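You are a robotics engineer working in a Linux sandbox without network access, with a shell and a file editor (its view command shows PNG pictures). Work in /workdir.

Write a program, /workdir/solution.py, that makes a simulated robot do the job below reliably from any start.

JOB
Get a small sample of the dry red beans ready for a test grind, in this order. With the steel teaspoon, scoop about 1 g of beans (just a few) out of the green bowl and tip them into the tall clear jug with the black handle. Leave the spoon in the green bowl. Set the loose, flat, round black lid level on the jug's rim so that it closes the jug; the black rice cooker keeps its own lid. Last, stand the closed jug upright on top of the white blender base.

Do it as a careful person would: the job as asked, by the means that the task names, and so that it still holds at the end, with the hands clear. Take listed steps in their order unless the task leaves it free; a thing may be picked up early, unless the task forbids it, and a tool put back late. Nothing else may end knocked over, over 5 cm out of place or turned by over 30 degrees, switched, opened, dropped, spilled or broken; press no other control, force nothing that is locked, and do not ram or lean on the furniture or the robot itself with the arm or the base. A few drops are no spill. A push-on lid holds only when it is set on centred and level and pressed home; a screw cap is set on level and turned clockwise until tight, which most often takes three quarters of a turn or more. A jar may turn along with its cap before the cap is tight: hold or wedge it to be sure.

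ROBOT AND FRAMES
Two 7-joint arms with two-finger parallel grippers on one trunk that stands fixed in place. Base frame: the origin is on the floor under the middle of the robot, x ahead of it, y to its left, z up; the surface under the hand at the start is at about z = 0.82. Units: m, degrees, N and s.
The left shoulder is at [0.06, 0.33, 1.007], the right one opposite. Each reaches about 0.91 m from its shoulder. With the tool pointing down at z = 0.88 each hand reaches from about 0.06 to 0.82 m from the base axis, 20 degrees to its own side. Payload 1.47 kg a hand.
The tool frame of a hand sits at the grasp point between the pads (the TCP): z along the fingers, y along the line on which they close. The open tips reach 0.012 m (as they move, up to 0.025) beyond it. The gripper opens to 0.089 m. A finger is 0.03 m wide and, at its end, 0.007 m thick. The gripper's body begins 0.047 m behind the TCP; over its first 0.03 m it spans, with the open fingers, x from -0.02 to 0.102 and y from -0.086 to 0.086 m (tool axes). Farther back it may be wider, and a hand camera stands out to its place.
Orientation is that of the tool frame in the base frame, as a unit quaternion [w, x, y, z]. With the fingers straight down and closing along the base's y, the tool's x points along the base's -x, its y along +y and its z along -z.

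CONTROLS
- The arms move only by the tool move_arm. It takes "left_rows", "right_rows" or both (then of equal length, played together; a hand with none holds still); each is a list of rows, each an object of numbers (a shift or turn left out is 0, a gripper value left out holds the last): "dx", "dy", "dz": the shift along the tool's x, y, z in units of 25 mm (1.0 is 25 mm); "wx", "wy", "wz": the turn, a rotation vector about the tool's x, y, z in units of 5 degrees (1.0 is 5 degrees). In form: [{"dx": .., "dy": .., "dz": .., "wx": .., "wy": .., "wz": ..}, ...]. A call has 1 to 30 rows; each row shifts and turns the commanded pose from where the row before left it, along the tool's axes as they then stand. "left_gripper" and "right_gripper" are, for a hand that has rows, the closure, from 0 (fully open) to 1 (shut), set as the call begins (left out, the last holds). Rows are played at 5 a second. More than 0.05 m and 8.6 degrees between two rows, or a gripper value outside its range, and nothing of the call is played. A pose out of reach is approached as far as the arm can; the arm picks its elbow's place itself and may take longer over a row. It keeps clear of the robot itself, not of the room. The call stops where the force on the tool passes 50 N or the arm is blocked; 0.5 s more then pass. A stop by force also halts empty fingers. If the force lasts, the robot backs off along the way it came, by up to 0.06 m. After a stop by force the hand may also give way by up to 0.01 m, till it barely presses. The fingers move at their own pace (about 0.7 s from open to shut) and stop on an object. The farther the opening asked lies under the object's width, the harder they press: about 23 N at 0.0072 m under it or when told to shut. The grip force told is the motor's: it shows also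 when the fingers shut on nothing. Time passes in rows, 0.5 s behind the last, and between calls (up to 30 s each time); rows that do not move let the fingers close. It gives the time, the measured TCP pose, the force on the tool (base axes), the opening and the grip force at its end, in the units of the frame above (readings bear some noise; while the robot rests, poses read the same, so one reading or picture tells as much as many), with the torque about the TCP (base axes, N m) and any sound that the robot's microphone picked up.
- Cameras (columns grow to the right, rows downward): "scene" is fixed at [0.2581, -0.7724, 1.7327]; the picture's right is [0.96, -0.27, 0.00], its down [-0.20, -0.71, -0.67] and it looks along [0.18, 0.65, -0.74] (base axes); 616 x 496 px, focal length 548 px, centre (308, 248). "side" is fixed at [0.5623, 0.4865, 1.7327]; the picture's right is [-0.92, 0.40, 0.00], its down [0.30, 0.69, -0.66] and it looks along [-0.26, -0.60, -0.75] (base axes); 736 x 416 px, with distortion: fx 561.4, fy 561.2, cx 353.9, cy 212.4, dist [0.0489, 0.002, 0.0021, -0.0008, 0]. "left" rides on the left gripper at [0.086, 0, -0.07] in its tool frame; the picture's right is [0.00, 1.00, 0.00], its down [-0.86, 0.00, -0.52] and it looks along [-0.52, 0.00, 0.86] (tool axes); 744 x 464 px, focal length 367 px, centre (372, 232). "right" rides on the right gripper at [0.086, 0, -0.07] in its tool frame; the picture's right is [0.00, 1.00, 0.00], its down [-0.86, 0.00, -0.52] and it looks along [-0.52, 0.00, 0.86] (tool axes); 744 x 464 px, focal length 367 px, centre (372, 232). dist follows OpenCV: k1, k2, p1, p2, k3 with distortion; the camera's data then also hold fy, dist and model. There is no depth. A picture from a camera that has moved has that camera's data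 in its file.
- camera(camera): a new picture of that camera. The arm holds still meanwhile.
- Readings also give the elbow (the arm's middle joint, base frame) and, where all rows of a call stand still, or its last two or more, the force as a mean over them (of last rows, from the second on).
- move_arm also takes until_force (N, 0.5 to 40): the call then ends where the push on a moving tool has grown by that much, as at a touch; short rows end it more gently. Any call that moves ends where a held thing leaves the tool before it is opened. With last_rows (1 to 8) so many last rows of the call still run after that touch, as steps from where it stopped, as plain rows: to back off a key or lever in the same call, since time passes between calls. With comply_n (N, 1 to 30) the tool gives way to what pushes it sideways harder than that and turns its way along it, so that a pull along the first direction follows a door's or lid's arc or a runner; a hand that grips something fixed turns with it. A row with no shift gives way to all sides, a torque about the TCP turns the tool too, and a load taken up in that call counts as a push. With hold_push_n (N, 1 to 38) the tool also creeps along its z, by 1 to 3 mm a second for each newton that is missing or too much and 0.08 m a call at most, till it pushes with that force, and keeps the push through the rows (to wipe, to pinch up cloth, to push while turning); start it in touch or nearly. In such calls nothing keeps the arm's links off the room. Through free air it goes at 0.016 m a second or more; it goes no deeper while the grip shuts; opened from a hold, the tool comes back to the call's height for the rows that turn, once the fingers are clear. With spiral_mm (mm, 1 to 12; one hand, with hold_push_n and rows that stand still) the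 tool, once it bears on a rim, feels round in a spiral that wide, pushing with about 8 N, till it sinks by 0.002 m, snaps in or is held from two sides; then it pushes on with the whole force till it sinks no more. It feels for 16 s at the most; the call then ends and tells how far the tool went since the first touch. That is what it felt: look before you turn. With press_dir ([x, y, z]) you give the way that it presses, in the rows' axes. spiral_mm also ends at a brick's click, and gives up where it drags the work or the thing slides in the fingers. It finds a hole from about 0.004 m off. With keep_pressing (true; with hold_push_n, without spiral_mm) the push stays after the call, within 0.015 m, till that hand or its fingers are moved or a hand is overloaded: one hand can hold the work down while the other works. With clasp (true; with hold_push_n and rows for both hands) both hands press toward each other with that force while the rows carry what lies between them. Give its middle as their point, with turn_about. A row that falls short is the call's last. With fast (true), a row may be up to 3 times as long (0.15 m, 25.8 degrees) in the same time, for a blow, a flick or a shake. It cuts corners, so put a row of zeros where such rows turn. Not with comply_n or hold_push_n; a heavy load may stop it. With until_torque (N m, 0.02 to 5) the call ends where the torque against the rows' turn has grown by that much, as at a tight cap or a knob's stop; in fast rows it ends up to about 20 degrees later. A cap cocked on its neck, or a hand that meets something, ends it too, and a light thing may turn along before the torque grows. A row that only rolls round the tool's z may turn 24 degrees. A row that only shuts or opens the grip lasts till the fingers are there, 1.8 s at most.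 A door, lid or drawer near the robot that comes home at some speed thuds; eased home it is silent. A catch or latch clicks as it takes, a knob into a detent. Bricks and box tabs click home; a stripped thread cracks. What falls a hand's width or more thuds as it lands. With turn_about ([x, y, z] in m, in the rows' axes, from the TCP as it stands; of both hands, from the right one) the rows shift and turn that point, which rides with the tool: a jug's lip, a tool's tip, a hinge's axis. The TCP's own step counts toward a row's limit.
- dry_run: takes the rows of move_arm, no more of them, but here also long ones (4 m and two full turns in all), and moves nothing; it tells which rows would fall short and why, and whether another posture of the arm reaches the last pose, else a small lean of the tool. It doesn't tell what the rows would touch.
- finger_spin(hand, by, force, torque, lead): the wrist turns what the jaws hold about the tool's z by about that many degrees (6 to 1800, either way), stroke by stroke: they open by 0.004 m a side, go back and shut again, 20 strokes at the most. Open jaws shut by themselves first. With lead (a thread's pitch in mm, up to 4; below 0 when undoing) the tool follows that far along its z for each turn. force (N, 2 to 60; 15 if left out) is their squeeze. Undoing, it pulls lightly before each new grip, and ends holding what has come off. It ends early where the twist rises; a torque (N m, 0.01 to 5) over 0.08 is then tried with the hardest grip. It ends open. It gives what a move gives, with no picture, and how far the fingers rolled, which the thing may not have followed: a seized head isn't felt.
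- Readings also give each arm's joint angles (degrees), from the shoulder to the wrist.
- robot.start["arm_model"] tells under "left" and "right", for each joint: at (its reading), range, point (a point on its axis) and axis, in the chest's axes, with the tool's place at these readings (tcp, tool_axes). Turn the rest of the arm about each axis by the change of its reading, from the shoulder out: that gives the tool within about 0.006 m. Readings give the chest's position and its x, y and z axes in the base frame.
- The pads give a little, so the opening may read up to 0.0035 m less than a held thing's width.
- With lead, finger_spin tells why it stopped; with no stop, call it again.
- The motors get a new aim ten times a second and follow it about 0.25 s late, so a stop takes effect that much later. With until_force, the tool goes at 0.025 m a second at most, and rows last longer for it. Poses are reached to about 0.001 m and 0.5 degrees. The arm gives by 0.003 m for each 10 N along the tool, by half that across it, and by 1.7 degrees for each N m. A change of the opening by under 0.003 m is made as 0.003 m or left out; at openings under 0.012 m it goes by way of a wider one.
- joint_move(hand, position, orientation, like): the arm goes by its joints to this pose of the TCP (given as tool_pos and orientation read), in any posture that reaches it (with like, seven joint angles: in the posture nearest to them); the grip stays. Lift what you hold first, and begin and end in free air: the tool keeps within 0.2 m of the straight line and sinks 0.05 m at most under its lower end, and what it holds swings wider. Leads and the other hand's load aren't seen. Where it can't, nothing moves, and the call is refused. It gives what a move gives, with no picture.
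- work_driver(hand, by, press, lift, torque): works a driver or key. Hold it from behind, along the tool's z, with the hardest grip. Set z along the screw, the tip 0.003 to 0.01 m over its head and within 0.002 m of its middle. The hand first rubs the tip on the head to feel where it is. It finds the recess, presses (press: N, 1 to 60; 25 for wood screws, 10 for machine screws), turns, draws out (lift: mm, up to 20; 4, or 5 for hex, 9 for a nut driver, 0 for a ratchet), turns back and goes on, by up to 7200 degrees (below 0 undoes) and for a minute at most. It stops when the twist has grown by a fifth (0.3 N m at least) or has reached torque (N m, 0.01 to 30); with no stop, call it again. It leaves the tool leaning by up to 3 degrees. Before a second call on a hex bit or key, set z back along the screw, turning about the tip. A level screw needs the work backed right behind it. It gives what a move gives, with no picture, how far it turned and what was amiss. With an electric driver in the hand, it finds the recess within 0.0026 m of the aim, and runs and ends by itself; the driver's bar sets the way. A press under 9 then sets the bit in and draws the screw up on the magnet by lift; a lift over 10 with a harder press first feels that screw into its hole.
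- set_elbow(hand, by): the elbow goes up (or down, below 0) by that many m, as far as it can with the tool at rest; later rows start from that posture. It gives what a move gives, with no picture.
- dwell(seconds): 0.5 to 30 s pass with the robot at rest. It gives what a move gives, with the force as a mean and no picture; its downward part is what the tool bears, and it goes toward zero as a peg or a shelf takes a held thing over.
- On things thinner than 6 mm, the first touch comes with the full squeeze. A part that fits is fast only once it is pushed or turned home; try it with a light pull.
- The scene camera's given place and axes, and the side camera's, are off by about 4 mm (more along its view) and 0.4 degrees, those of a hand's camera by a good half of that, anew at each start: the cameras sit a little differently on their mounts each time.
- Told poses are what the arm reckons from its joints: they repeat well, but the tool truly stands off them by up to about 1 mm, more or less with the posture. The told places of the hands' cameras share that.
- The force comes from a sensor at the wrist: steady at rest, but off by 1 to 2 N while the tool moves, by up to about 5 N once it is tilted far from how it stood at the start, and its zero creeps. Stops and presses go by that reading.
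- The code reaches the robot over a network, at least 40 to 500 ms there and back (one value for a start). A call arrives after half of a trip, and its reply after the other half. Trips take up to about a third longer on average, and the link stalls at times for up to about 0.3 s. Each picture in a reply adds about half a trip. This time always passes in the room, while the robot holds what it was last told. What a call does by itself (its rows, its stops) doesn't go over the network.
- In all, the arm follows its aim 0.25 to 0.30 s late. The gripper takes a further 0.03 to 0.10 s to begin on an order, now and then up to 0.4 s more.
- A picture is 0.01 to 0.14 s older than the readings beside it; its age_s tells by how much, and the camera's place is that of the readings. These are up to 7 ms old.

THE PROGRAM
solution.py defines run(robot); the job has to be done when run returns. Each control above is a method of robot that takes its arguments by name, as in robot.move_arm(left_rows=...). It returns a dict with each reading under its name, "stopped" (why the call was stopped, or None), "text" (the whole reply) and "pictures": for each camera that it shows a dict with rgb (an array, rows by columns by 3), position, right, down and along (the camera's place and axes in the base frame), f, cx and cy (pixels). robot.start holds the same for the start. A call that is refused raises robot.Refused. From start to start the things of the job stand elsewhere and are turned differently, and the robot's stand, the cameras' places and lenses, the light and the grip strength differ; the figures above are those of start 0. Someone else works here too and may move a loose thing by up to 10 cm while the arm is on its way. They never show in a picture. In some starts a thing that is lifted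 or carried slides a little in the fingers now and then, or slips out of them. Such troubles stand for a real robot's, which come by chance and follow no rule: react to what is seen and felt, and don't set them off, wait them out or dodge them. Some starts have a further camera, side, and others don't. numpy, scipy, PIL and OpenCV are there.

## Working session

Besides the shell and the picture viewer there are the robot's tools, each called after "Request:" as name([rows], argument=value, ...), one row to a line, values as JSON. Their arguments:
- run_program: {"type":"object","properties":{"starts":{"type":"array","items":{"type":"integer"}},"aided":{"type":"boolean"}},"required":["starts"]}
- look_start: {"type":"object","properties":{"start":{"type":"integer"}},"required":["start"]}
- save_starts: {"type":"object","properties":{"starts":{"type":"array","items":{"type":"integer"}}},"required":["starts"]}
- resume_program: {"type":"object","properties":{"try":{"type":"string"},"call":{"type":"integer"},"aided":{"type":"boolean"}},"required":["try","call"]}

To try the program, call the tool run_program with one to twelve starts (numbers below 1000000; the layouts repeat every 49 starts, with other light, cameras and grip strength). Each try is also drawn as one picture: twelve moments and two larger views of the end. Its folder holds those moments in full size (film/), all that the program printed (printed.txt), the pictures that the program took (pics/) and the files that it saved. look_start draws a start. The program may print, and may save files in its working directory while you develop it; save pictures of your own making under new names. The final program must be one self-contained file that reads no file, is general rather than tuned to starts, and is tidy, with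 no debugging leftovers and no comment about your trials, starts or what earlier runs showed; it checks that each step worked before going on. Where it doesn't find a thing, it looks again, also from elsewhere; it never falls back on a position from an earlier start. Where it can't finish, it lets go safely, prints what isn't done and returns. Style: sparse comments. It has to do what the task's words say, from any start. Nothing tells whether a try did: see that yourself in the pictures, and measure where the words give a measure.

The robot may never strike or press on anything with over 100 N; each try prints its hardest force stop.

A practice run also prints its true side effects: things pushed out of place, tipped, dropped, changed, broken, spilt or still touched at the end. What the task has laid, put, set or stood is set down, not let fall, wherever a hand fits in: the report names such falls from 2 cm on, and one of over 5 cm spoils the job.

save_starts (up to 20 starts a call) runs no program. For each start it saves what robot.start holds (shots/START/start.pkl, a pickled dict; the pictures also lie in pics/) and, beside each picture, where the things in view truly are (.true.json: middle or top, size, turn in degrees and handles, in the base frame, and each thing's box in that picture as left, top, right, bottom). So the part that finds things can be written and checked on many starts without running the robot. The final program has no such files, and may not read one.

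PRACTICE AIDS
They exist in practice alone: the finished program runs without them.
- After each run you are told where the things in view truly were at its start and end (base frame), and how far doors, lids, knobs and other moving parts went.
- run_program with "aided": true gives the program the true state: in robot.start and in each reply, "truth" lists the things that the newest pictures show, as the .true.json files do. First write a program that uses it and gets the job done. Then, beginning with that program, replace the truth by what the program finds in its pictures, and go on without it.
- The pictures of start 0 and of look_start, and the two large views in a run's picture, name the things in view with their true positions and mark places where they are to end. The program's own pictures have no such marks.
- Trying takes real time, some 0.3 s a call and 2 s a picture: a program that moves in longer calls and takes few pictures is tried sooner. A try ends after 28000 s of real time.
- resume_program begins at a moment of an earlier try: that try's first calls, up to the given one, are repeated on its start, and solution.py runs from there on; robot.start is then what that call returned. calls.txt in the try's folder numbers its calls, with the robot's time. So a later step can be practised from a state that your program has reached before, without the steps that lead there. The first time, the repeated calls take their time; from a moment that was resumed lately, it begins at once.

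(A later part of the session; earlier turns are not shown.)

```bash
cd /workdir && cat src/f_rig.py src/g_ways.py
```

```text
# ---------------------------------------------------------------- the robot

def ring_of_balls(radius, height, size, count):
    return [[*(radius * out[:2]), height, size] for out in heading(np.arange(count) * 360.0 / count)]


JUG_BALLS = ring_of_balls(0.038, 0.013, 0.013, 10) + [(0, 0, 0.06, 0.056), (0, 0, 0.11, 0.064), (0, 0, 0.16, 0.07)]
LOADS = {"spoon": [(0.057, 0, 0.007, 0.011), (0.041, 0, 0.008, 0.014), (0.02, 0, 0.011, 0.005), (-0.03, 0, 0.005, 0.006), (-0.062, 0, 0.003, 0.006)],
         "lid": ring_of_balls(0.061, 0.013, 0.013, 20) + ring_of_balls(0.037, 0.016, 0.016, 10),
         **dict.fromkeys(JUGS, JUG_BALLS + ring_of_balls(0.058, JUG_H, 0.017, 14))}
WIDTHS = {"spoon": (0.0045, 0.0105), "lid": (0.046, 0.056), **dict.fromkeys(JUGS, (0.012, 0.028))}
JAWS = {"spoon": 0.02, "lid": 0.075, **dict.fromkeys(JUGS, 0.032)}


def other(hand):
    return HANDS[hand == "left"]


class Rig:
    """The robot's controls, its last readings and what it knows of the counter."""

    def __init__(self, robot):
        self.robot, self.state = robot, robot.start
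        chest = np.array(robot.start["chest position"])
        self.chains = {hand: Chain(robot.start["arm_model"][hand], chest) for hand in HANDS}
        self.counter = Counter()
        self.offsets = {hand: np.zeros(3) for hand in HANDS}
        self.parked = {}
        self.holder = self.held = self.in_hand = None
        self.keep_level, self.empty_force = False, np.zeros(3)

    def call(self, control, **arguments):
        try:
            reply = getattr(self.robot, control)(**arguments)
        except self.robot.Refused as why:
            raise Trouble(f"{control} was refused ({why})") from None
        if "left_tool_pos" in reply:
            self.state = reply
        LOG(self, control, arguments, reply)  #DEV
        return reply

    def pose(self, hand):
        w, x, y, z = self.state[hand + "_orientation"]
        return np.array(self.state[hand + "_tool_pos"]), Rotation.from_quat([x, y, z, w]).as_matrix()

    def joints(self, hand):
        return np.radians(self.state[hand + "_joint angles"])

    def opening(self, hand):
        return self.state[hand + "_gripper_width"]

    def arm_balls(self, hand, q):
        centres, radii, tcp, rot = self.chains[hand].balls(q[None])
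        return np.r_[np.c_[centres[0], radii], moved_balls((tcp[0], rot[0]), hand_balls(self.opening(hand)))]

    def picture(self, hand, data=None):
        balls = {"arm": self.arm_balls(other(hand), self.joints(other(hand)))}
        if self.held:
            balls[self.held] = moved_balls(self.held_pose(), LOADS[self.held])
        data = data or self.call("camera", camera=hand)["pictures"][hand]
        return Picture(data, self.opening(hand), self.offsets[hand], balls)

    def look(self, hand):
        """Bring the counter up to date from both hands' cameras; returns this hand's picture."""
        picture = self.picture(hand)
        self.counter.update(picture)
        self.counter.update(self.picture(other(hand)))
        return picture

    def held_pose(self):
        return compose(self.pose(self.holder), self.in_hand)

    def holding(self):
        return self.opening(self.holder) > 0.0015

    def holding_well(self):
        least, most = WIDTHS[self.held]
        return least < self.opening(self.holder) < most

    def planner(self, hand, touch=(), opening=None, load=None, ahead=False):
        """Load is a thing's name and pose in the hand; ahead reckons with the other arm as parked."""
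        if load is None and hand == self.holder:
            load = self.held, self.in_hand
        balls = moved_balls(load[1], LOADS[load[0]]) if load else np.zeros((0, 4))
        rest = self.arm_balls(other(hand), self.parked[other(hand)] if ahead else self.joints(other(hand)))
        return Planner(self.chains[hand], self.counter, rest, self.opening(hand) if opening is None else opening, balls, touch)

    def move(self, hand, poses, step=0.04, degrees=8.0, **options):
        """Follow poses by rows; returns why it stopped, if it did."""
        poses = subdivide([self.pose(hand)] + list(poses), step, degrees)
        rows = []
        for (p0, r0), (p1, r1) in zip(poses, poses[1:]):
            values = np.r_[r0.T @ (p1 - p0) / 0.025, Rotation.from_matrix(r0.T @ r1).as_rotvec(degrees=True) / 5]
            rows.append(dict(zip(("dx", "dy", "dz", "wx", "wy", "wz"), values.tolist())))
        for part in np.array_split(np.arange(len(rows)), (len(rows) + 29) // 30):
            stopped = self.call("move_arm", **{hand + "_rows": [rows[i] for i in part]}, **options)["stopped"]
            (p, r), goal = self.pose(hand), poses[part[-1] + 1]
            if stopped or np.linalg.norm(p - goal[0]) > 0.012 or angle_between(r, goal[1]) > 4:
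                return stopped or "out of reach"
        return None

    def go(self, hand, *poses, **options):
        stopped = self.move(hand, poses, **options)
        if stopped:
            raise Trouble(f"the {hand} hand did not get where it should ({stopped})")

    def creep(self, hand, *poses):
        self.go(hand, *poses, step=0.01, degrees=4, until_force=4)

    def touch(self, hand, shift, force, step=0.002):
        """Move straight until something is felt; returns whether it was."""
        p, r = self.pose(hand)
        return bool(self.move(hand, [(p + shift, r)], step=step, until_force=force))

    def grip(self, hand, opening):
        closure = float(np.clip(1 - opening / 0.089, 0, 1))
        self.call("move_arm", **{hand + "_rows": [{"dx": 0.0}], hand + "_gripper": closure})
        return self.opening(hand)

    def feel(self, hand):
        """The steady force on the tool."""
        return np.array(self.call("dwell", seconds=0.6)[hand + "_mean force"])

    def swing(self, hand, q):
        """Go by the joints toward a posture; returns False if the robot will not."""
        tcp, rot = self.chains[hand].forward(q[None])[:2]
        x, y, z, w = Rotation.from_matrix(rot[0]).as_quat().tolist()
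        try:
            reply = self.call("joint_move", hand=hand, position=tcp[0].tolist(), orientation=[w, x, y, z], like=np.degrees(q).tolist())
        except Trouble:
            SAY('   refused', np.degrees(q).round())  #DEV
            return False
        if reply["stopped"]:
            raise Trouble(f"the {hand} arm was stopped ({reply['stopped']})")
        return True

    def travel(self, hand, legs):
        """Bring the hand through free air to the first pose of the legs, in a posture from which it can follow them."""
        first, refused, spoilt = legs[0][1][0], [], []
        for _ in range(8):
            free, now = self.planner(hand), self.joints(hand)
            goal, score = best_posture(legs, now, spoilt)
            if score <= 0:
                raise Trouble(f"the {hand} arm finds no clear posture")
            direct = [self.pose(hand), first]
            if free.hand_clearance(direct) >= min(0.03, free.hand_clearance(direct[:1]), free.hand_clearance(direct[1:])) - 0.002:
                there, worst = free.follow(now[None], direct)
                if worst[0] >= min(0.5, score - 0.1, free.arm_score(now[None])[0] - 0.05) and follow_legs(legs, there)[0] >= min(0.5, 0.7 * score):
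                    return self.go(hand, first, step=0.048, degrees=8.4)
            way = None if hand == self.holder and self.keep_level else free.route(now, goal, refused)
            if way is None:
                raise Trouble(f"the {hand} arm finds no clear way")
            for q in way:
                if not self.swing(hand, q):
                    refused.append(q)
                    break
                refused = []
                if np.abs(self.joints(hand) - q).max() > 0.25:
                    break
            else:
                if follow_legs(legs, self.joints(hand)[None])[0] >= min(0.3, 0.5 * score):
                    return
                spoilt.append(goal)
        raise Trouble(f"the {hand} arm did not take the posture asked")

    def withdraw(self, hand):
        """Lift the hand out from among the things, by the freest way."""
        p, r = self.pose(hand)
        planner, now = self.planner(hand, ("table",)), self.joints(hand)[None]
        if p[2] > SAFE_HEIGHT - 0.015 and planner.hand_clearance([(p, r)]) > 0.02:
            return
        asides = [0.02 * UP, -0.04 * r[:, 2], -0.09 * r[:, 2]] + [0.05 * out + 0.02 * UP for out in heading(np.arange(0, 360, 45))]
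        ways = [[(q, r), (np.r_[q[:2], max(SAFE_HEIGHT, q[2] + 0.01)], r)] for q in p + np.array(asides)]

        def freedom(way):
            poses = subdivide([(p, r)] + way, 0.01, 8)
            gaps = planner.hand_gap(np.array([q for q, _ in poses]), np.array([r] * len(poses)))
            return np.minimum(gaps - 0.015, 0).sum() + 0.1 * min(planner.follow(now, [(p, r)] + way)[1][0], 0.3)

        self.go(hand, *max(ways, key=freedom), step=0.015, until_force=8)

    def park(self, hand, watched=None):
        """Wait at the side, watching a point or else the middle of the counter."""
        side = 1 if hand == "left" else -1
        pose = viewpoint(np.array([0.224, 0.567 * side, 1.27]), np.array([0.422, 0.194 * side, TABLE]) if watched is None else watched)
        p, r = self.pose(hand)
        if np.linalg.norm(p - pose[0]) > 0.02 or angle_between(r, pose[1]) > 8:
            self.withdraw(hand)
            self.travel(hand, [(self.planner(hand), [pose])])
        if watched is None:
            self.parked[hand] = self.joints(hand)


# ---------------------------------------------------------------- ways of the hand and of what it holds

STROKE = [(-0.012, 0.02), (0.0, 0.0065), (0.02, 0.0065), (0.033, 0.0075), (0.04, 0.015), (0.044, 0.024), (0.046, 0.035), (0.046, 0.05), (0.045, 0.085)]
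YAWS = range(-180, 180, 30)
TIPPINGS = [(yaw, *angles) for yaw in YAWS for angles in ((35, 85), (35, -85), (72, 0))]


def spoon_descent(spoon, lean, slant, along=0.002, around=0):
    """The way down to the grip on the handle; the camera is on the side of the spoon's bowl unless turned around."""
    p, r = spoon
    yaw = bearing(r[:, 0]) + around
    tool = pointing(yaw, lean)
    grip = p + along * r[:, 0] + 0.015 * abs(np.sin(np.radians(lean))) * UP - 0.025 * tool[:, 2]
    back = -np.tan(np.radians(slant)) * heading(yaw)
    return [(grip + h * UP + np.clip(h - 0.014, 0, 0.066) * back, tool) for h in (SAFE_HEIGHT - grip[2], 0.15, 0.08, 0.014, 0.0)]


def squared(in_hand):
    """The spoon as the pads leave it: midway between them and in line with them."""
    x, y = unit(in_hand[1][:, 0] * [1, 0, 1]), np.array([0, np.sign(in_hand[1][1, 1]), 0])
    r = np.c_[x, y, np.cross(x, y)]
    return (in_hand[0] + in_hand[1] @ SPOON_PINCH) * [1, 0, 1] - r @ SPOON_PINCH, r


def spoon_at(centre, yaw, ahead, height, pitch=None):
    """The spoon with its tip ahead of a centre; without a pitch, as flat as the bowl's rim lets it."""
    if pitch is None:
        run, rise = ahead + 0.066, BOWL_H - height
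        pitch = max(0.0, np.degrees(np.arctan2(rise, run) + np.arcsin(0.009 / np.hypot(rise, run))))
    r = attitude(yaw, pitch)
    return at(centre, height) + ahead * heading(yaw) - r @ SPOON_TIP, r


def into_bowl(bowl, yaw):
    return [spoon_at(bowl, yaw, -0.012, height, 46) for height in (0.22, 0.15, 0.08)]


def scoop(bowl, yaw):
    """Through the beans and up the wall; then tilted back, so that beans at the tip roll into the hollow."""
    return [spoon_at(bowl, yaw, *point) for point in STROKE] + [spoon_at(bowl, yaw, 0.04, 0.115, pitch) for pitch in (-22, -8)]


def spoon_over(centre, height, *angles):
    r = attitude(*angles)
    return at(centre, height) - r @ SPOON_HOLLOW, r


def tipping(centre, rim, yaw, pitch, roll):
    """From level over a vessel to tipped out in its mouth, and back."""
    low = rim + 0.025 * abs(np.sin(np.radians(roll)))
    level = spoon_over(centre, max(rim, BOWL_H) + 0.05, yaw, -8, 0)
    return [level, spoon_over(centre, max(rim, BOWL_H) + 0.025, yaw, 0.3 * pitch, 0.3 * roll), spoon_over(centre, low + 0.005, yaw, pitch, roll), level]


def laying(bowl, yaw):
    return [spoon_at(bowl, yaw, -0.008, 0.02, 46), spoon_at(bowl, yaw, 0.005, 0.008, 45), spoon_at(bowl, yaw, 0.03, 0.008, 33)]


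def lid_descent(lid, yaw, lean):
    tool = pointing(yaw, lean)
    slope = np.sin(np.radians(lean))
    grip = lid[0] + (0.0275 + 0.015 * abs(slope)) * UP + 0.015 * slope * heading(yaw) - 0.0205 * tool[:, 2]
    return [(grip + h * UP, tool) for h in (SAFE_HEIGHT - grip[2], 0.13, 0.05, 0.0)]


def jug_descent(jug, side, swing, dip):
    """The way to the handle's upright bar: from the side, so that the pads bear the jug's weight without letting it swing."""
    p, r = jug
    tool = pointing(bearing(r[:, 0]) + side * (90 + swing), 90 - dip)
    grip = p + r @ HANDLE_GRIP - 0.004 * tool[:, 2], tool
    far = backed(grip, 0.1)
    return [raised(far, max(SAFE_HEIGHT + 0.02 - far[0][2], 0.02)), far, backed(grip, 0.055), grip]


def carrying(start, goal, height, turned):
    """A thing lifted from where it is and brought level over a place, its foot at that height."""
    yaw = bearing(start[1][:, 0])
    return [start, (at(start[0], height), attitude(yaw)), (at(goal, height), attitude(yaw + turned))]


def gripping(in_hand, poses):
    """The tool's poses that put a held thing in these poses."""
    return [compose(pose, inverse(in_hand)) for pose in poses]
```

```bash
cd /workdir && cat src/h_hands.py
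```

```text
# ---------------------------------------------------------------- finding, taking and putting down

class Hands(Rig):
    """What all steps of the job share."""

    def __init__(self, robot):
        super().__init__(robot)
        self.setbacks, self.tried, self.views = 0, [], []
        self.pinched, self.slip = None, np.zeros(3)
        self.first_pictures = [self.picture(hand, robot.start["pictures"][hand]) for hand in HANDS]
        self.counter.measure_wall(self.first_pictures)

    def where(self, name):
        return self.counter.poses[name]

    def progress(self):
        self.setbacks, self.tried = 0, []

    def choose(self, options, rate, what, least=0.0):
        """The best option; one that keeps ending in setbacks gives way to the next."""
        option = best_of([(penalty + 0.15 * self.tried.count((what, option)), option) for penalty, option in options], rate, what, least)
        if self.setbacks:
            self.tried.append((what, option))
        return option

    def rate(self, hand, legs):
        return best_posture(legs, self.joints(hand))[1]

    def rate_from_here(self, hand, legs):
        room = min(planner.hand_clearance(poses) for planner, poses in legs) / 0.015
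        return room if room <= 0 else min(room, follow_legs(legs, self.joints(hand)[None])[0])

    def survey(self):
        for hand in HANDS:
            self.park(hand)
        pictures = [self.picture(hand) for hand in HANDS]
        for hand, *both in zip(HANDS, self.first_pictures, pictures):
            offsets, found = zip(*map(camera_offset, both))
            self.offsets[hand] = np.average(offsets, 0, np.array(found) ** 4 + 1e-9) * (max(found) > 0.5)
            for picture in both:
                picture.correct(self.offsets[hand])
        for name in ("bowl", "jug", "lid", "base", "cooker", *MUGS, "spoon"):
            self.counter.discover(name, self.first_pictures + pictures)
        self.counter.missing |= {"bowl", "jug", "lid", "base", "spoon"} - self.counter.poses.keys()
        for picture in pictures:
            self.counter.update(picture)
        self.find_missing()

    def look_at(self, target):
        """A closer look with a free hand, from a side not tried lately."""
        eye = lambda yaw, away: at(target + away * heading(yaw), 0.47)
        legs = lambda hand, *side: [(self.planner(hand, ahead=not self.held), [viewpoint(eye(*side), target)])]
        stale = lambda spot: sum(max(0.0, 0.5 - 2 * np.linalg.norm(spot - old)) for old in self.views[-5:])
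        options = [(stale(eye(yaw, away)) + abs(away - 0.2) + 0.3 * np.linalg.norm(eye(yaw, away) - self.pose(hand)[0]), (hand, yaw, away))
                   for hand in HANDS if hand != self.holder for yaw in YAWS for away in (0.1, 0.2, 0.32)]
        hand, *side = self.choose(options, lambda hand, *side: self.rate(hand, legs(hand, *side)), "look closer", 0.4)
        self.views.append(eye(*side))
        if not self.held:
            self.park(other(hand))
        self.withdraw(hand)
        self.travel(hand, legs(hand, *side))
        picture = self.picture(hand)
        self.counter.update(picture)
        return picture

    def find_missing(self):
        """Look from one place after another until all is found again."""
        counter = self.counter
        around = [at((counter.wall - back, y), 0) for back, y in ((0.45, 0.15), (0.45, -0.15), (0.25, 0.0), (0.35, 0.35), (0.35, -0.35))]
        for attempt in range(10):
            if not counter.missing:
                return
            name = min(counter.missing)
            if attempt < 2:
                picture = self.picture(HANDS[attempt])
                counter.update(picture)
            else:
                picture = self.look_at(self.where(name)[0] if name in counter.poses and attempt < 5 else around[attempt % 5])
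            for name in sorted(counter.missing):
                counter.discover(name, [picture])
        if counter.missing:
            raise Trouble("cannot find the " + " and the ".join(sorted(counter.missing)))

    def check_way(self, hand, poses, touch, name=None, was=None):
        """Look, and make sure that the way is clear and that the thing aimed at is still about where it was."""
        picture = self.look(hand)
        if self.counter.missing:
            raise Trouble(f"the {min(self.counter.missing)} is not where it was")
        if name:
            p, r = self.where(name)
            if np.linalg.norm(p - was[0]) > 0.02 or (name in ("spoon", *JUGS) and angle_between(r, was[1]) > 10):
                raise Trouble(f"the {name} has moved")
        if self.planner(hand, touch).hand_clearance([self.pose(hand)] + poses()) < -0.003:
            raise Trouble("something stands in the way")
        return picture

    def confirm(self, name):
        if name not in self.counter.sighted:
            self.counter.missing.add(name)
            raise Trouble(f"the {name} does not show")

    def close_in(self, hand, name, way, touch):
        """Follow a way toward a thing stage by stage, aiming anew after each look."""
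        was = self.where(name)
        for stage in range(1, len(way())):
            if stage < 3:
                self.counter.sighted.clear()
            self.check_way(hand, lambda: way()[stage:], touch, name, was)
            if stage == len(way()) - 1:
                self.confirm(name)
            self.creep(hand, way()[stage])

    def lifting(self, name, height):
        """The way of a thing off where it stands, first edging away from neighbours that may overhang it."""
        p, r = pose = self.where(name)
        shifts = np.concatenate([reach * heading(np.arange(0, 360, 30)) for reach in (0, 0.02, 0.04)])
        column = np.concatenate([moved_balls(raised(pose, h), LOADS[name]) for h in np.arange(0.02, 0.22, 0.04)])
        gaps = post_gap(column[:, :3] + shifts[:, None], column[:, 3], self.counter.posts_but(name))
        p = p + shifts[np.argmax(np.minimum(gaps, 0.012) - 0.1 * np.linalg.norm(shifts, axis=1))]
        return [pose, raised(pose, 0.015), (p + 0.02 * UP, r), (p + height * UP, r)]

    def take_hold(self, hand, name):
        """Shut the fingers on a thing; returns the picture of it in the hand."""
        self.grip(hand, 0)
        picture = self.picture(hand)
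        self.holder, self.held, self.in_hand = hand, name, compose(inverse(picture.tool), self.counter.forget(name))
        if not self.holding_well():
            self.lose_hold()
            raise Trouble(f"the fingers missed the {name}")
        return picture

    def check_hold(self):
        if not self.holding_well():
            raise Trouble(f"the {self.held} is not in the fingers as it should be")

    def let_go(self):
        hand, name, pose = self.holder, self.held, self.held_pose()
        self.holder = self.held = self.pinched = None
        self.keep_level = False
        self.grip(hand, JAWS[name] + 0.004 * (name != "lid"))
        return pose

    def lose_hold(self):
        name, (p, r) = self.held, self.let_go()
        on_base = name in JUGS and np.linalg.norm((p - self.where("base")[0])[:2]) < 0.05
        self.counter.expect(name, at(p, BASE_H * on_base), bearing(r[:, 0]), 0.1)
        self.counter.missing.add(name)

    def bring(self, poses, **options):
        self.go(self.holder, *gripping(self.in_hand, poses), **options)

    def see_held(self, picture=None):
        """Measure how the thing sits in the fingers; returns whether that could be seen."""
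        if not self.holding():
            raise Trouble(f"the {self.held} has slipped out")
        pictures = [picture or self.picture(self.holder)]
        tool = pictures[0].tool
        if self.held == "spoon":
            slip = spoon_slip(pictures[0], compose(tool, self.pinched)) if self.pinched else None
            if slip is not None:
                self.slip, self.in_hand = slip, compose(self.pinched, [part[0] for part in slipped(slip[None])])
                HELD(self, compose(tool, self.in_hand), 1, 1)  #DEV
            return slip is not None
        if self.held == "lid":
            settings = (0.004, 0.002, 0.004, 0.03, 0.05, 0), (0.012, 0.008, 0.004, 0.002, 0.001), None, LID_H * UP
        else:
            pictures.append(self.picture(other(self.holder)))  # only the other hand can see the jug sag
            settings = ((0.002, 0.002, 0.005, 0.08, 0.1, 0.1), (0.02, 0.012, 0.007, 0.004, 0.002, 0.001),
                        functools.partial(self.counter.screens, self.held), HANDLE_GRIP)
        pose, found, in_sight = fit(EDGES[self.held], compose(tool, self.in_hand), pictures, *settings)
        HELD(self, pose, found, in_sight)  #DEV
        if found > 0.45:
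            self.in_hand = compose(inverse(tool), pose)
        return found > 0.45

    def lower(self, force):
        """Lower what is held, giving way sideways, until what is under it pushes back with that force."""
        hand = self.holder
        free = self.feel(hand)
        self.touch(hand, -0.04 * UP, 2)
        for _ in range(25):
            push = self.feel(hand) - free
            if not self.holding():
                raise Trouble(f"the {self.held} has slipped out")
            if push[2] > force:
                return
            p, r = self.pose(hand)
            self.go(hand, (p + np.r_[np.clip(0.0003 * push[:2], -0.002, 0.002), -0.001], r))
        raise Trouble(f"the {self.held} met nothing to stand on")

    def release(self):
        """Open the fingers, give way to the thing if it leans on one, and back out; returns its pose."""
        hand, name = self.holder, self.held
        pose = self.let_go()
        for _ in range(6 if name in JUGS else 0):
            p, r = self.pose(hand)
            push = r[:, 1] @ self.feel(hand) - self.empty_force[1]
            SAY('   push', round(push, 1))  #DEV
            if abs(push) < 1.2:
                break
            self.go(hand, (p + 0.003 * np.sign(push) * r[:, 1], r))
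        self.go(hand, backed(self.pose(hand), 0.08 if name in JUGS else 0.05), step=0.01)
        return pose

    def set_down(self, place, yaw):
        """From over a place, stand what is held on it and let go."""
        hand, name = self.holder, self.held
        for height in (0.03, 0.015):
            self.see_held()
            self.creep(hand, *gripping(self.in_hand, [(place + height * UP, attitude(yaw))]))
        self.lower(12 if name in JUGS else 1.5)
        p, r = self.release()
        self.counter.expect(name, np.r_[p[:2], place[2]], bearing(r[:, 0]), 0.02)
        self.counter.sighted.clear()
        self.look(hand)

    def carrying_legs(self, hand, load, start, place, height, turned):
        """With a load carried level from a pose to a place at a height, set down there and left."""
        (name, in_hand), jaws = load, JAWS[load[0]]
        over = gripping(in_hand, carrying(start, place, height, turned))
        seat = raised(over[-1], place[2] - TABLE - height)
        under = ("table", "base") if place[2] > TABLE else ("table",)
        return [(self.planner(hand, (name, "table"), jaws, load, True), over), (self.planner(hand, (name, *under), jaws, load, True), [over[-1], seat]),
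                (self.planner(hand, (name, "table"), jaws, (), True), [seat, backed(seat, 0.08)])]

    def put_aside(self, drawback=lambda pose: 0.0, suits=lambda pose: AMPLE):
        """Set what is held down on a free part of the counter that suits."""
        hand, name, now, counter = self.holder, self.held, self.held_pose(), self.counter
        yaw, size = bearing(now[1][:, 0]), 0.05 if name == "spoon" else 0.08
        spots = [now[0][:2]] + [(counter.wall - back, y) for back in (0.56, 0.5, 0.44, 0.38) for y in np.arange(-0.3, 0.35, 0.05)]
        heights = (max(now[0][2] - TABLE, 0.04), 0.12, 0.25) if self.keep_level else (0.2,)
        laid = lambda x, y, turned: (at((x, y), 0), attitude(yaw + turned))
        options = [(0.3 * np.linalg.norm(now[0][:2] - (x, y)) + 3 * max(size + 0.07 - room, 0) + abs(turned) / 2000 + height / 2
                    + drawback(laid(x, y, turned)), (x, y, turned, height)) for x, y in spots if x > counter.wall - 0.58
                   if (room := counter.room_at(at((x, y), 0.02))) > size for turned in range(-135, 181, 45) for height in heights]

        def legs(x, y, turned, height):
            return self.carrying_legs(hand, (name, self.in_hand), now, at((x, y), 0), height, turned)[not self.keep_level:]

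        def rate(*how):
            score = (self.rate_from_here if self.keep_level else self.rate)(hand, legs(*how))
            return score if score <= 0 else min(score, suits(laid(*how[:3])))

        how = self.choose(options, rate, f"put the {name} down")
        place = laid(*how[:3])[0]
        self.park(other(hand), place + 0.15 * UP)
        if self.keep_level:
            self.go(hand, *legs(*how)[0][1][1:], step=0.015, degrees=3)
        else:
            self.travel(hand, legs(*how))
        self.check_way(hand, lambda: legs(*how)[-2][1], ("table",))
        self.set_down(place, yaw + how[2])
        self.withdraw(hand)
        self.look(hand)
        self.confirm(name)
```

```bash
cd /workdir && cat src/i_job.py
```

```text
# ---------------------------------------------------------------- the job

class Job(Hands):

    WANTED = 4  # beans of about 0.27 g

    def __init__(self, robot):
        super().__init__(robot)
        self.beans = 0
        self.strokes = []

    # ------------------------------------------------------------ beans

    def fetch_beans(self):
        while self.beans < self.WANTED - (len(self.strokes) >= 12 and not self.keep_level):
            if len(self.strokes) >= 40:
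                raise Trouble("the spoon does not take up the right number of beans")
            if not self.keep_level:
                self.have_spoon()
                self.take_stroke()
            count = self.count_beans() if tilt(self.held_pose()) < 35 else np.inf
            if count > self.WANTED - self.beans + (len(self.strokes) >= 20):
                self.tip_back()
            elif count:
                self.deliver(count)
            else:
                self.keep_level = False
                self.withdraw(self.holder)
            self.progress()
        if self.held and not beans_show_in_jug(self.peer_into_jug(), self.where("jug")[0]):
            self.beans //= 2  # some may lie hidden under the cone
            raise Trouble("no beans show in the jug")

    def spoon_leg(self, hand, in_hand, touch, poses):
        return [(self.planner(hand, touch, 0.007, ("spoon", in_hand), True), gripping(in_hand, poses))]

    def stroke_leg(self, hand, in_hand, yaw):
        bowl = self.where("bowl")[0]
        return self.spoon_leg(hand, in_hand, ("bowl", "table"), into_bowl(bowl, yaw) + scoop(bowl, yaw))

    def delivery_legs(self, hand, in_hand, start, tip):
        way = tipping(self.where("jug")[0], JUG_H, *tip)
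        lifted = raised(start, max(way[0][0][2] - start[0][2], 0.001))
        return self.spoon_leg(hand, in_hand, (), [start, lifted, way[0]]) + self.spoon_leg(hand, in_hand, ("jug",), way)

    def plan_stroke(self, hand, in_hand):
        """The heading and legs of a stroke, if may be through beans that the last ones left alone, from which the jug can be reached."""
        bowl, jug = self.where("bowl")[0], self.where("jug")[0]
        now = bearing((self.pose(hand)[1] @ in_hand[1])[:, 0]) if self.strokes else 0.0
        worn = lambda yaw: sum(0.3 * 0.6 ** k for k, old in enumerate(self.strokes[::-1]) if yaw == old)
        stroke = functools.cache(lambda yaw: self.rate(hand, self.stroke_leg(hand, in_hand, yaw)))
        tipped = functools.cache(lambda tip: self.rate(hand, self.spoon_leg(hand, in_hand, ("jug",), tipping(jug, JUG_H, *tip))))
        legs = lambda yaw, tip: self.stroke_leg(hand, in_hand, yaw) + self.delivery_legs(hand, in_hand, scoop(bowl, yaw)[-1], tip)
        options = [(worn(yaw) + abs(wrap(yaw - now)) / 600 + abs(wrap(tip[0] - yaw)) / 700, (yaw, tip))
                   for yaw in YAWS for tip in TIPPINGS if abs(wrap(tip[0] - yaw)) <= 120]
        rate = lambda yaw, tip: -1 if stroke(yaw) <= 0 or tipped(tip) < 0.2 else self.rate(hand, legs(yaw, tip))
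        yaw, tip = self.choose(options, rate, "scoop and tip the beans")
        return yaw, legs(yaw, tip)

    def pinch_legs(self, hand, spoon, *how):
        down = spoon_descent(spoon, *how)
        return [(self.planner(hand, ("table", "spoon"), JAWS["spoon"], ("spoon", compose(inverse(down[-1]), spoon)), True), down)]

    def spoon_sits_well(self):
        return bool(self.pinched) and (np.abs(self.slip) < (0.007, 14, 16)).all()

    def have_spoon(self):
        """See to it that a hand holds the spoon in a grip that is fit for scooping."""
        @functools.cache
        def can_scoop(hand):
            try:
                return bool(self.plan_stroke(hand, compose(inverse(spoon_descent(self.where("spoon"), 25, 0)[-1]), self.where("spoon"))))
            except Blocked:
                return False

        def rate(least, hand, *how):
            score = self.rate(hand, self.pinch_legs(hand, self.where("spoon"), *how))
            return score if score > least and can_scoop(hand) else -1

        if self.held and self.spoon_sits_well():
            return
        if self.held:
            self.lay_spoon_aside()
        hands = HANDS if self.where("bowl")[0][1] > -0.2 else HANDS[::-1]
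        if not any(map(can_scoop, hands)):
            raise Blocked("no clear way to scoop and tip the beans")
        options = [(abs(lean - 25) / 60 + abs(slant - 15) / 300 + 0.05 * hands.index(hand), (hand, lean, slant))
                   for hand in HANDS for lean, slant in ((25, 15), (25, 0), (30, 30), (35, 35), (18, 0), (12, 0))]
        plan = lambda least: self.choose(options, functools.partial(rate, least), "take the spoon for scooping", least)
        try:
            how = plan(0.4)
        except Blocked:
            self.shift_spoon([hand for hand in hands if can_scoop(hand)])
            how = plan(0.0)
        self.pinch_spoon(*how)
        if not self.see_held() or not self.spoon_sits_well():
            self.pinched = None
            raise Trouble("the spoon sits askew in the fingers")

    def shift_spoon(self, takers):
        """Take a hemmed-in spoon in any way, and lay it where it can be taken properly."""
        spoon = self.where("spoon")
        slopes = {0: ((15, 0), (0, 0), (25, 25), (35, 35), (-15, -15)), 180: ((15, 0), (0, 0), (25, 25), (-15, -15), (-30, -35))}
        options = [(abs(abs(lean) - 15) / 200 + 0.05 * bool(around) - 4 * along, (hand, lean, slant, along, around))
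                   for hand in HANDS for around in slopes for lean, slant in slopes[around] for along in (0.0, -0.025)]
        self.pinch_spoon(*self.choose(options, lambda hand, *how: self.rate(hand, self.pinch_legs(hand, spoon, *how)), "reach the spoon"))
        self.pinched = None
        self.lay_spoon_aside(takers)

    def lay_spoon_aside(self, takers=HANDS):
        self.put_aside(suits=lambda pose: max(self.rate(hand, self.pinch_legs(hand, pose, 25, 15)) for hand in takers))

    def pinch_spoon(self, hand, *how):
        way = lambda: spoon_descent(self.where("spoon"), *how)[:-1]
        self.park(other(hand))
        self.withdraw(hand)
        self.grip(hand, JAWS["spoon"])
        self.travel(hand, self.pinch_legs(hand, self.where("spoon"), *how))
        self.close_in(hand, "spoon", way, ("table", "spoon"))
        self.centre_over_spoon(hand, way)
        self.right_spoon(hand)
        self.centre_over_spoon(hand, way)
        if not self.touch(hand, -0.022 * UP, 3):
            raise Trouble("the fingers did not meet the counter")
        back = way()[::-1]
        self.take_hold(hand, "spoon")
        self.pinched = self.in_hand = squared(self.in_hand)
        self.slip = np.zeros(3)
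        self.go(hand, back[0], step=0.004)
        self.go(hand, *back[1:], step=0.025)
        self.check_hold()

    def centre_over_spoon(self, hand, way):
        for _ in range(3):
            picture = self.picture(hand)
            pose, found, _ = self.counter.refit("spoon", self.where("spoon"), picture, (0.005, 0.002, 0.001, 0.0005))
            if not found:
                self.counter.missing.add("spoon")
                raise Trouble("the spoon is not between the fingers")
            self.counter.poses["spoon"] = pose
            shift, (p, r) = way()[-1][0] - picture.tool[0], self.pose(hand)
            SAY('   centring', np.round(1000 * r.T @ shift, 2), round(found, 2))  #DEV
            if abs(shift @ r[:, 1]) < 0.0008 and np.linalg.norm(shift) < 0.002:
                return
            self.go(hand, (p + shift, way()[-1][1]))

    def right_spoon(self, hand):
        """A spoon may lie rolled on its round bowl; a light press on its flat handle rights it."""
        over = self.pose(hand)
        self.grip(hand, 0)
        self.touch(hand, -0.014 * UP, 4)
        self.go(hand, over, step=0.005)
        self.grip(hand, JAWS["spoon"])

    def dip_into_bowl(self, way, legs):
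        """Bring the spoon's tip to just over the beans, and see there once more how it sits."""
        hand, touch = self.holder, ("bowl", "table")
        self.travel(hand, legs)
        self.close_in(hand, "bowl", lambda: way()[:3], touch)
        self.see_held(self.check_way(hand, lambda: way()[2:], touch, "bowl", self.where("bowl")))
        self.go(hand, way()[3], step=0.02)
        if not self.see_held() or not self.spoon_sits_well():
            self.pinched = None
            self.go(hand, way()[2], way()[1], step=0.02)
            raise Trouble("the spoon has slid in the fingers")

    def take_stroke(self):
        hand = self.holder
        self.park(other(hand))
        self.withdraw(hand)
        yaw, legs = self.plan_stroke(hand, self.in_hand)
        way = lambda: self.stroke_leg(hand, self.in_hand, yaw)[0][1]
        self.dip_into_bowl(way, legs)
        self.strokes.append(yaw)
        self.keep_level = True
        self.go(hand, *way()[3:-2], step=0.005, degrees=2.5)
        self.go(hand, *way()[-2:], step=0.01, degrees=3)

    def count_beans(self):
        """Count what lies in the spoon, and again once it lies still."""
        counts = []
        while len(counts) < 2 or (counts[-1] != counts[-2] and len(counts) < 5):
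            self.feel(self.holder)
            self.check_hold()
            MARK(self, 'count')  #DEV
            picture = self.picture(self.holder)
            self.see_held(picture)
            counts.append(beans_in_spoon(picture, compose(picture.tool, self.in_hand)))
        SAY('   COUNT', counts, 'in jug', self.beans)  #DEV
        return counts[-1]

    def tip_back(self):
        hand, now, bowl = self.holder, self.held_pose(), self.where("bowl")
        way = lambda height, tip: tipping(bowl[0], height, *tip)
        over = lambda *how: [now, spoon_over(bowl[0], now[0][2] - TABLE + 0.015, bearing(now[1][:, 0]), -8)] + way(*how)
        options = [(abs(wrap(tip[0] - bearing(now[1][:, 0]))) / 500 + 3 * (height - 0.04), (height, tip))
                   for tip in TIPPINGS + [(yaw, 58, 0) for yaw in YAWS] for height in (0.04, BOWL_H, 0.1, 0.14)]
        rate = lambda *how: self.rate_from_here(hand, self.spoon_leg(hand, self.in_hand, ("bowl",), over(*how)))
        how = self.choose(options, rate, "tip the beans back")
        self.bring(over(*how)[1:3], step=0.015, degrees=4)
        self.check_way(hand, list, (), "bowl", bowl)
        self.bring(way(*how)[1:3], step=0.015, degrees=6)
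        self.feel(hand)
        self.bring(way(*how)[3:])
        self.keep_level = False
        self.withdraw(hand)

    def plan_delivery(self):
        hand, now = self.holder, self.held_pose()
        options = [(abs(wrap(tip[0] - bearing(now[1][:, 0]))) / 500, (tip,)) for tip in TIPPINGS]
        tip, = self.choose(options, lambda tip: self.rate_from_here(hand, self.delivery_legs(hand, self.in_hand, now, tip)), "tip the beans into the jug")
        return tip, self.delivery_legs(hand, self.in_hand, now, tip)[0][1]

    def deliver(self, count):
        hand = self.holder
        self.park(other(hand))
        self.go(hand, self.plan_delivery()[1][1], step=0.015)
        MARK(self, 'lifted')  #DEV
        self.see_held(self.look(hand))
        was = self.where("jug")
        tip, way = self.plan_delivery()
        self.go(hand, *way[1:], step=0.012, degrees=3)
        self.counter.sighted.clear()
        again = self.count_beans()
        self.check_way(hand, list, (), "jug", was)
        self.confirm("jug")
        if again > max(count, self.WANTED - self.beans):
            return self.tip_back()
        poses = tipping(self.where("jug")[0], JUG_H, *tip)
        self.bring(poses[:2], step=0.01, degrees=5)
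        self.beans += again
        self.bring(poses[2:3], step=0.01, degrees=5)
        self.feel(hand)
        self.bring(poses[3:])
        left = self.count_beans()
        self.beans -= min(left, again)
        self.keep_level = left > 0

    def peer_into_jug(self):
        """A picture from straight over the jug, with the spoon swung out of the line of sight."""
        hand, yaw = self.holder, bearing(self.held_pose()[1][:, 0])

        def legs(more, roll):
            r = attitude(yaw + more, 0, roll) @ self.in_hand[1].T
            return [(self.planner(hand), [(at(self.where("jug")[0], 0.375) - r @ CAMERA_AT, r)])]

        options = [(abs(more) / 300, (more, roll)) for more in (0, -45, 45, -90, 90, 180) for roll in (-20, 20)]
        self.travel(hand, legs(*self.choose(options, lambda *how: self.rate(hand, legs(*how)), "look into the jug")))
        MARK(self, 'injug')  #DEV
        return self.check_way(hand, list, (), "jug", self.where("jug"))

    def leave_spoon(self):
        if self.held or "spoon" in self.counter.poses:
            self.have_spoon()
            self.lay_spoon_in_bowl()

    def lay_spoon_in_bowl(self):
        hand = self.holder
        way = lambda yaw: gripping(self.in_hand, into_bowl(self.where("bowl")[0], yaw) + laying(self.where("bowl")[0], yaw))
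        legs = lambda yaw: [(self.planner(hand, ("bowl", "table"), 0.024), way(yaw) + [raised(backed(way(yaw)[-1], 0.05), 0.1)])]
        handle_end = lambda yaw: at(self.where("bowl")[0] - 0.085 * heading(yaw), 0.07)
        now = bearing(self.held_pose()[1][:, 0])
        options = [(abs(wrap(yaw - now)) / 600 + 2 * max(0.1 - self.counter.room_at(handle_end(yaw), "bowl"), 0), (yaw,)) for yaw in YAWS]
        self.park(other(hand))
        yaw, = self.choose(options, lambda yaw: self.rate(hand, legs(yaw)), "lay the spoon in the bowl")
        self.dip_into_bowl(lambda: way(yaw), legs(yaw))
        self.go(hand, *way(yaw)[3:], step=0.005, degrees=2.5)
        self.release()
        self.counter.extra["spoon handle"] = [[*handle_end(yaw)[:2], 0.015, TABLE + 0.05, TABLE + 0.09]]
        MARK(self, 'laid')  #DEV
        self.picture(hand)
        self.withdraw(hand)
        MARK(self, 'laid')  #DEV
        self.look(hand)

    # ------------------------------------------------------------ lid

    def lid_legs(self, hand, lift, *how):
        down = lid_descent(lift[0], *how)
        load = "lid", compose(inverse(down[-1]), lift[0])
        return [(self.planner(hand, ("lid",), JAWS["lid"], ahead=True), down + gripping(load[1], lift[1:3])),
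                (self.planner(hand, ("lid", "table"), 2 * KNOB_R, load, True), gripping(load[1], lift[2:]))]

    def seating_leg(self, hand, in_hand, yaw):
        """Down onto the jug's rim and off again, with the tool's x toward yaw."""
        r = attitude(yaw - bearing(in_hand[1][0]))
        down = gripping(in_hand, [(at(self.where("jug")[0], height), r) for height in (JUG_H + 0.04, JUG_H + 0.008, LID_SEAT)])
        return [(self.planner(hand, ("lid", "jug"), JAWS["lid"], ("lid", in_hand), True), down + [backed(down[-1], 0.05)])]

    def take_lid(self):
        lid, lift = self.where("lid"), self.lifting("lid", JUG_H + 0.04)
        seats = functools.cache(lambda hand, lean, yaw: self.rate(hand, self.seating_leg(hand, compose(inverse(lid_descent(lid, 0, lean)[-1]), lid), yaw)))
        takes = functools.cache(lambda hand, *how: self.rate(hand, self.lid_legs(hand, lift, *how)))
        options = [(0.1 * (hand == "left") + (lean / 50) ** 2 + abs(turned) / 600 + abs(yaw - 180) / 1000, (hand, yaw, lean, turned))
                   for hand in HANDS for yaw in range(0, 360, 45) for lean in (0, -15, 15, -30, 30) for turned in range(-135, 181, 45)]
        rate = lambda hand, yaw, lean, turned: takes(hand, yaw, lean) > 0 and min(takes(hand, yaw, lean), seats(hand, lean, (yaw + turned) % 360))
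        hand, *how, _ = self.choose(options, rate, "take the lid")
        self.park(other(hand), self.where("jug")[0] + 0.12 * UP)
        self.withdraw(hand)
        self.grip(hand, JAWS["lid"])
        self.travel(hand, self.lid_legs(hand, lift, *how))
        self.close_in(hand, "lid", lambda: lid_descent(self.where("lid"), *how), ("lid",))
        lift = self.lifting("lid", JUG_H + 0.04)
        picture = self.take_hold(hand, "lid")
        lift = gripping(self.in_hand, lift)
        self.see_held(picture)
        self.go(hand, *lift[1:3], step=0.005)
        self.go(hand, lift[3], step=0.025)

    def close_jug(self):
        if "jug" in self.counter.poses:
            if not self.held:
                self.take_lid()
            self.seat_lid()
        self.confirm("closed jug")

    def seat_lid(self):
        hand, counter = self.holder, self.counter
        self.park(other(hand), self.where("jug")[0] + 0.12 * UP)
        self.see_held(self.look(hand))
        now, was = bearing(self.pose(hand)[1][:, 0]), self.where("jug")
        options = [(abs(wrap(yaw - now)) / 500, (yaw,)) for yaw in range(0, 360, 15)]
        yaw, = self.choose(options, lambda yaw: self.rate(hand, self.seating_leg(hand, self.in_hand, yaw)), "put the lid on the jug")
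        way = lambda: self.seating_leg(hand, self.in_hand, yaw)[0][1]
        self.travel(hand, self.seating_leg(hand, self.in_hand, yaw))
        if counter.doubt["jug"] > 0.008:
            self.look_at(self.where("jug")[0] + 0.1 * UP)
        self.see_held(self.check_way(hand, way, ("jug",), "jug", was))
        self.creep(hand, way()[0], way()[1])
        self.lower(5)
        self.see_held()
        lid = self.held_pose()
        SAY('   seat', np.round(1000 * (lid[0] - at(self.where('jug')[0], LID_SEAT)), 1), round(tilt(lid), 1))  #DEV
        if abs(lid[0][2] - TABLE - LID_SEAT) > 0.005:
            counter.doubt["jug"] = 0.02
            self.go(hand, raised(self.pose(hand), 0.05), step=0.01)
            raise Trouble("the lid does not sink into the jug's mouth")
        self.release()
        jug = counter.forget("jug")
        counter.expect("closed jug", jug[0], bearing(jug[1][:, 0]), 0.01)
        self.look(hand)

    # ------------------------------------------------------------ jug

    CARRIES = [(abs(turned) / 600 + 2 * (height - BASE_H - 0.04), (height, turned))
               for height in (BASE_H + 0.04, 0.28) for turned in (0, -35, 35, -70, 70, -110, 110)]

    def on_base(self, within):
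        return bool(np.linalg.norm(self.where("closed jug")[0] - at(self.where("base")[0], BASE_H)) < within)

    def take_jug(self, name, carries, what):
        """Lift the jug by its handle, in a grip that allows one of the carries to the base, if any are given."""
        lift, seat = self.lifting(name, 0.04), at(self.where("base")[0], BASE_H)

        def legs(hand, side, swing, dip, *carry):
            down = jug_descent(lift[0], side, swing, dip)
            load = name, compose(inverse(down[-1]), lift[0])
            jug, first = self.counter.poses.pop(name), self.planner(hand, (), JAWS[name], ahead=True)
            up = [(first, gripping(load[1], lift))] + (self.carrying_legs(hand, load, lift[-1], seat, *carry) if carry else [])
            self.counter.poses[name] = jug
            return [(self.planner(hand, (name,), JAWS[name], ahead=True), down)] + up

        takes = functools.cache(lambda hand, *how: self.rate(hand, legs(hand, *how)))
        options = [(abs(dip - 43) / 70 + abs(swing - 20) / 80 + penalty, (hand, side, swing, dip, *carry)) for hand in HANDS
                   for side in (-1, 1) for swing, dip in ((20, 43), (28, 43), (22, 35), (22, 52)) for penalty, carry in carries or [(0, ())]]
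        hand, *how = self.choose(options, lambda *how: takes(*how[:4]) > 0 and takes(*how), what)
        self.park(other(hand), lift[0][0] + 0.12 * UP)
        self.withdraw(hand)
        self.grip(hand, JAWS[name])
        self.travel(hand, legs(hand, *how))
        self.close_in(hand, name, lambda: jug_descent(self.where(name), *how[:3]), (name,))
        lift = self.lifting(name, 0.04)
        self.empty_force = self.pose(hand)[1].T @ self.feel(hand)
        self.take_hold(hand, name)
        self.keep_level = True
        self.bring(lift[1:], step=0.004)
        self.see_held()

    def mount_jug(self):
        if self.held or not self.on_base(0.012):
            if not self.held:
                self.take_jug("closed jug", self.CARRIES, "put the jug on the base")
            self.stand_jug()
        self.confirm("closed jug")
        if not self.on_base(0.012):
            raise Trouble("the jug stands off the middle of the base")

    def stand_jug(self):
        hand, seat = self.holder, lambda: at(self.where("base")[0], BASE_H)
        self.park(other(hand), seat() + 0.06 * UP)
        self.look(hand)
        jug, was = self.held_pose(), self.where("base")
        rate = lambda *how: self.rate_from_here(hand, self.carrying_legs(hand, (self.held, self.in_hand), jug, seat(), *how))
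        height, turned = self.choose(self.CARRIES, rate, "carry the jug to the base")
        way = lambda: carrying(jug, seat(), height, turned)
        self.bring(way()[1:2], step=0.015, degrees=3)
        self.check_way(hand, lambda: gripping(self.in_hand, way()[1:]), (), "base", was)
        self.bring(way()[2:], step=0.015, degrees=3)
        self.set_down(seat(), bearing(way()[-1][1][:, 0]))

    def move_jug(self):
        """Stand the jug where it is easier to work at and round."""
        name, = self.counter.poses.keys() & set(JUGS)
        old, spoon = self.where(name), self.counter.poses.get("spoon")

        def drawback(pose):
            crowding = max(0.12 - post_gap(spoon[0][None], np.zeros(1), posts_of(name, pose)), 0) if spoon else 0
            under_cupboard = max(pose[0][0] - self.counter.wall + CUPBOARD_DEPTH + 0.1, 0)
            change = np.linalg.norm(pose[0] - old[0]) + angle_between(pose[1], old[1]) / 1000
            return 6 * crowding + 4 * under_cupboard + abs(wrap(bearing(pose[1][:, 0]) - 180)) / 400 + 5 * max(0.08 - change, 0)

        self.take_jug(name, None, "move the jug")
        self.put_aside(drawback)

    def clear_away(self):
        for hand in HANDS:
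            self.park(hand)

    # ------------------------------------------------------------ setbacks

    def recover(self, blocked=False):
        """Get back to a state from which the step can be taken up again."""
        if self.held:
            self.feel(self.holder)
        if self.held and not self.holding():
            self.lose_hold()
        for hand in HANDS:
            self.withdraw(hand)
        self.find_missing()
        if not self.held:
            return blocked and self.move_jug()
        again = blocked or self.setbacks % 3 == 0 or not self.holding_well() or self.held == "jug"
        if self.held == "spoon" and self.keep_level and (again or self.setbacks >= 2):
            self.tip_back()
        if again:
            self.lay_spoon_aside() if self.held == "spoon" else self.put_aside()

    def give_up(self):
        for action in (self.recover, self.put_aside, self.clear_away):
            try:
                if self.held or action != self.put_aside:
                    action()
            except Trouble as trouble:
                print(f"While stopping: {trouble}")


def run(robot):
    job, trouble = Job(robot), None
    steps = [("finding the things", job.survey), ("tipping the beans into the jug", job.fetch_beans),
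             ("leaving the spoon in the bowl", job.leave_spoon), ("closing the jug", job.close_jug),
             ("standing the jug on the base", job.mount_jug), ("moving the hands clear", job.clear_away)]
    while steps:
        try:
            SAY('STEP', steps[0][0], job.setbacks)  #DEV
            if job.setbacks:
                job.recover(isinstance(trouble, Blocked))
            steps[0][1]()
            steps.pop(0)
            job.progress()
        except Trouble as latest:
            SAY('TROUBLE', latest)  #DEV
            job.setbacks, trouble = job.setbacks + 1, latest
            if job.setbacks > 10:
                job.give_up()
                print(f"Stopped: {trouble}. Not done: " + ", ".join(what for what, _ in steps) + ".")
                return
    print(f"Done, with {job.beans} beans in the jug.")
```

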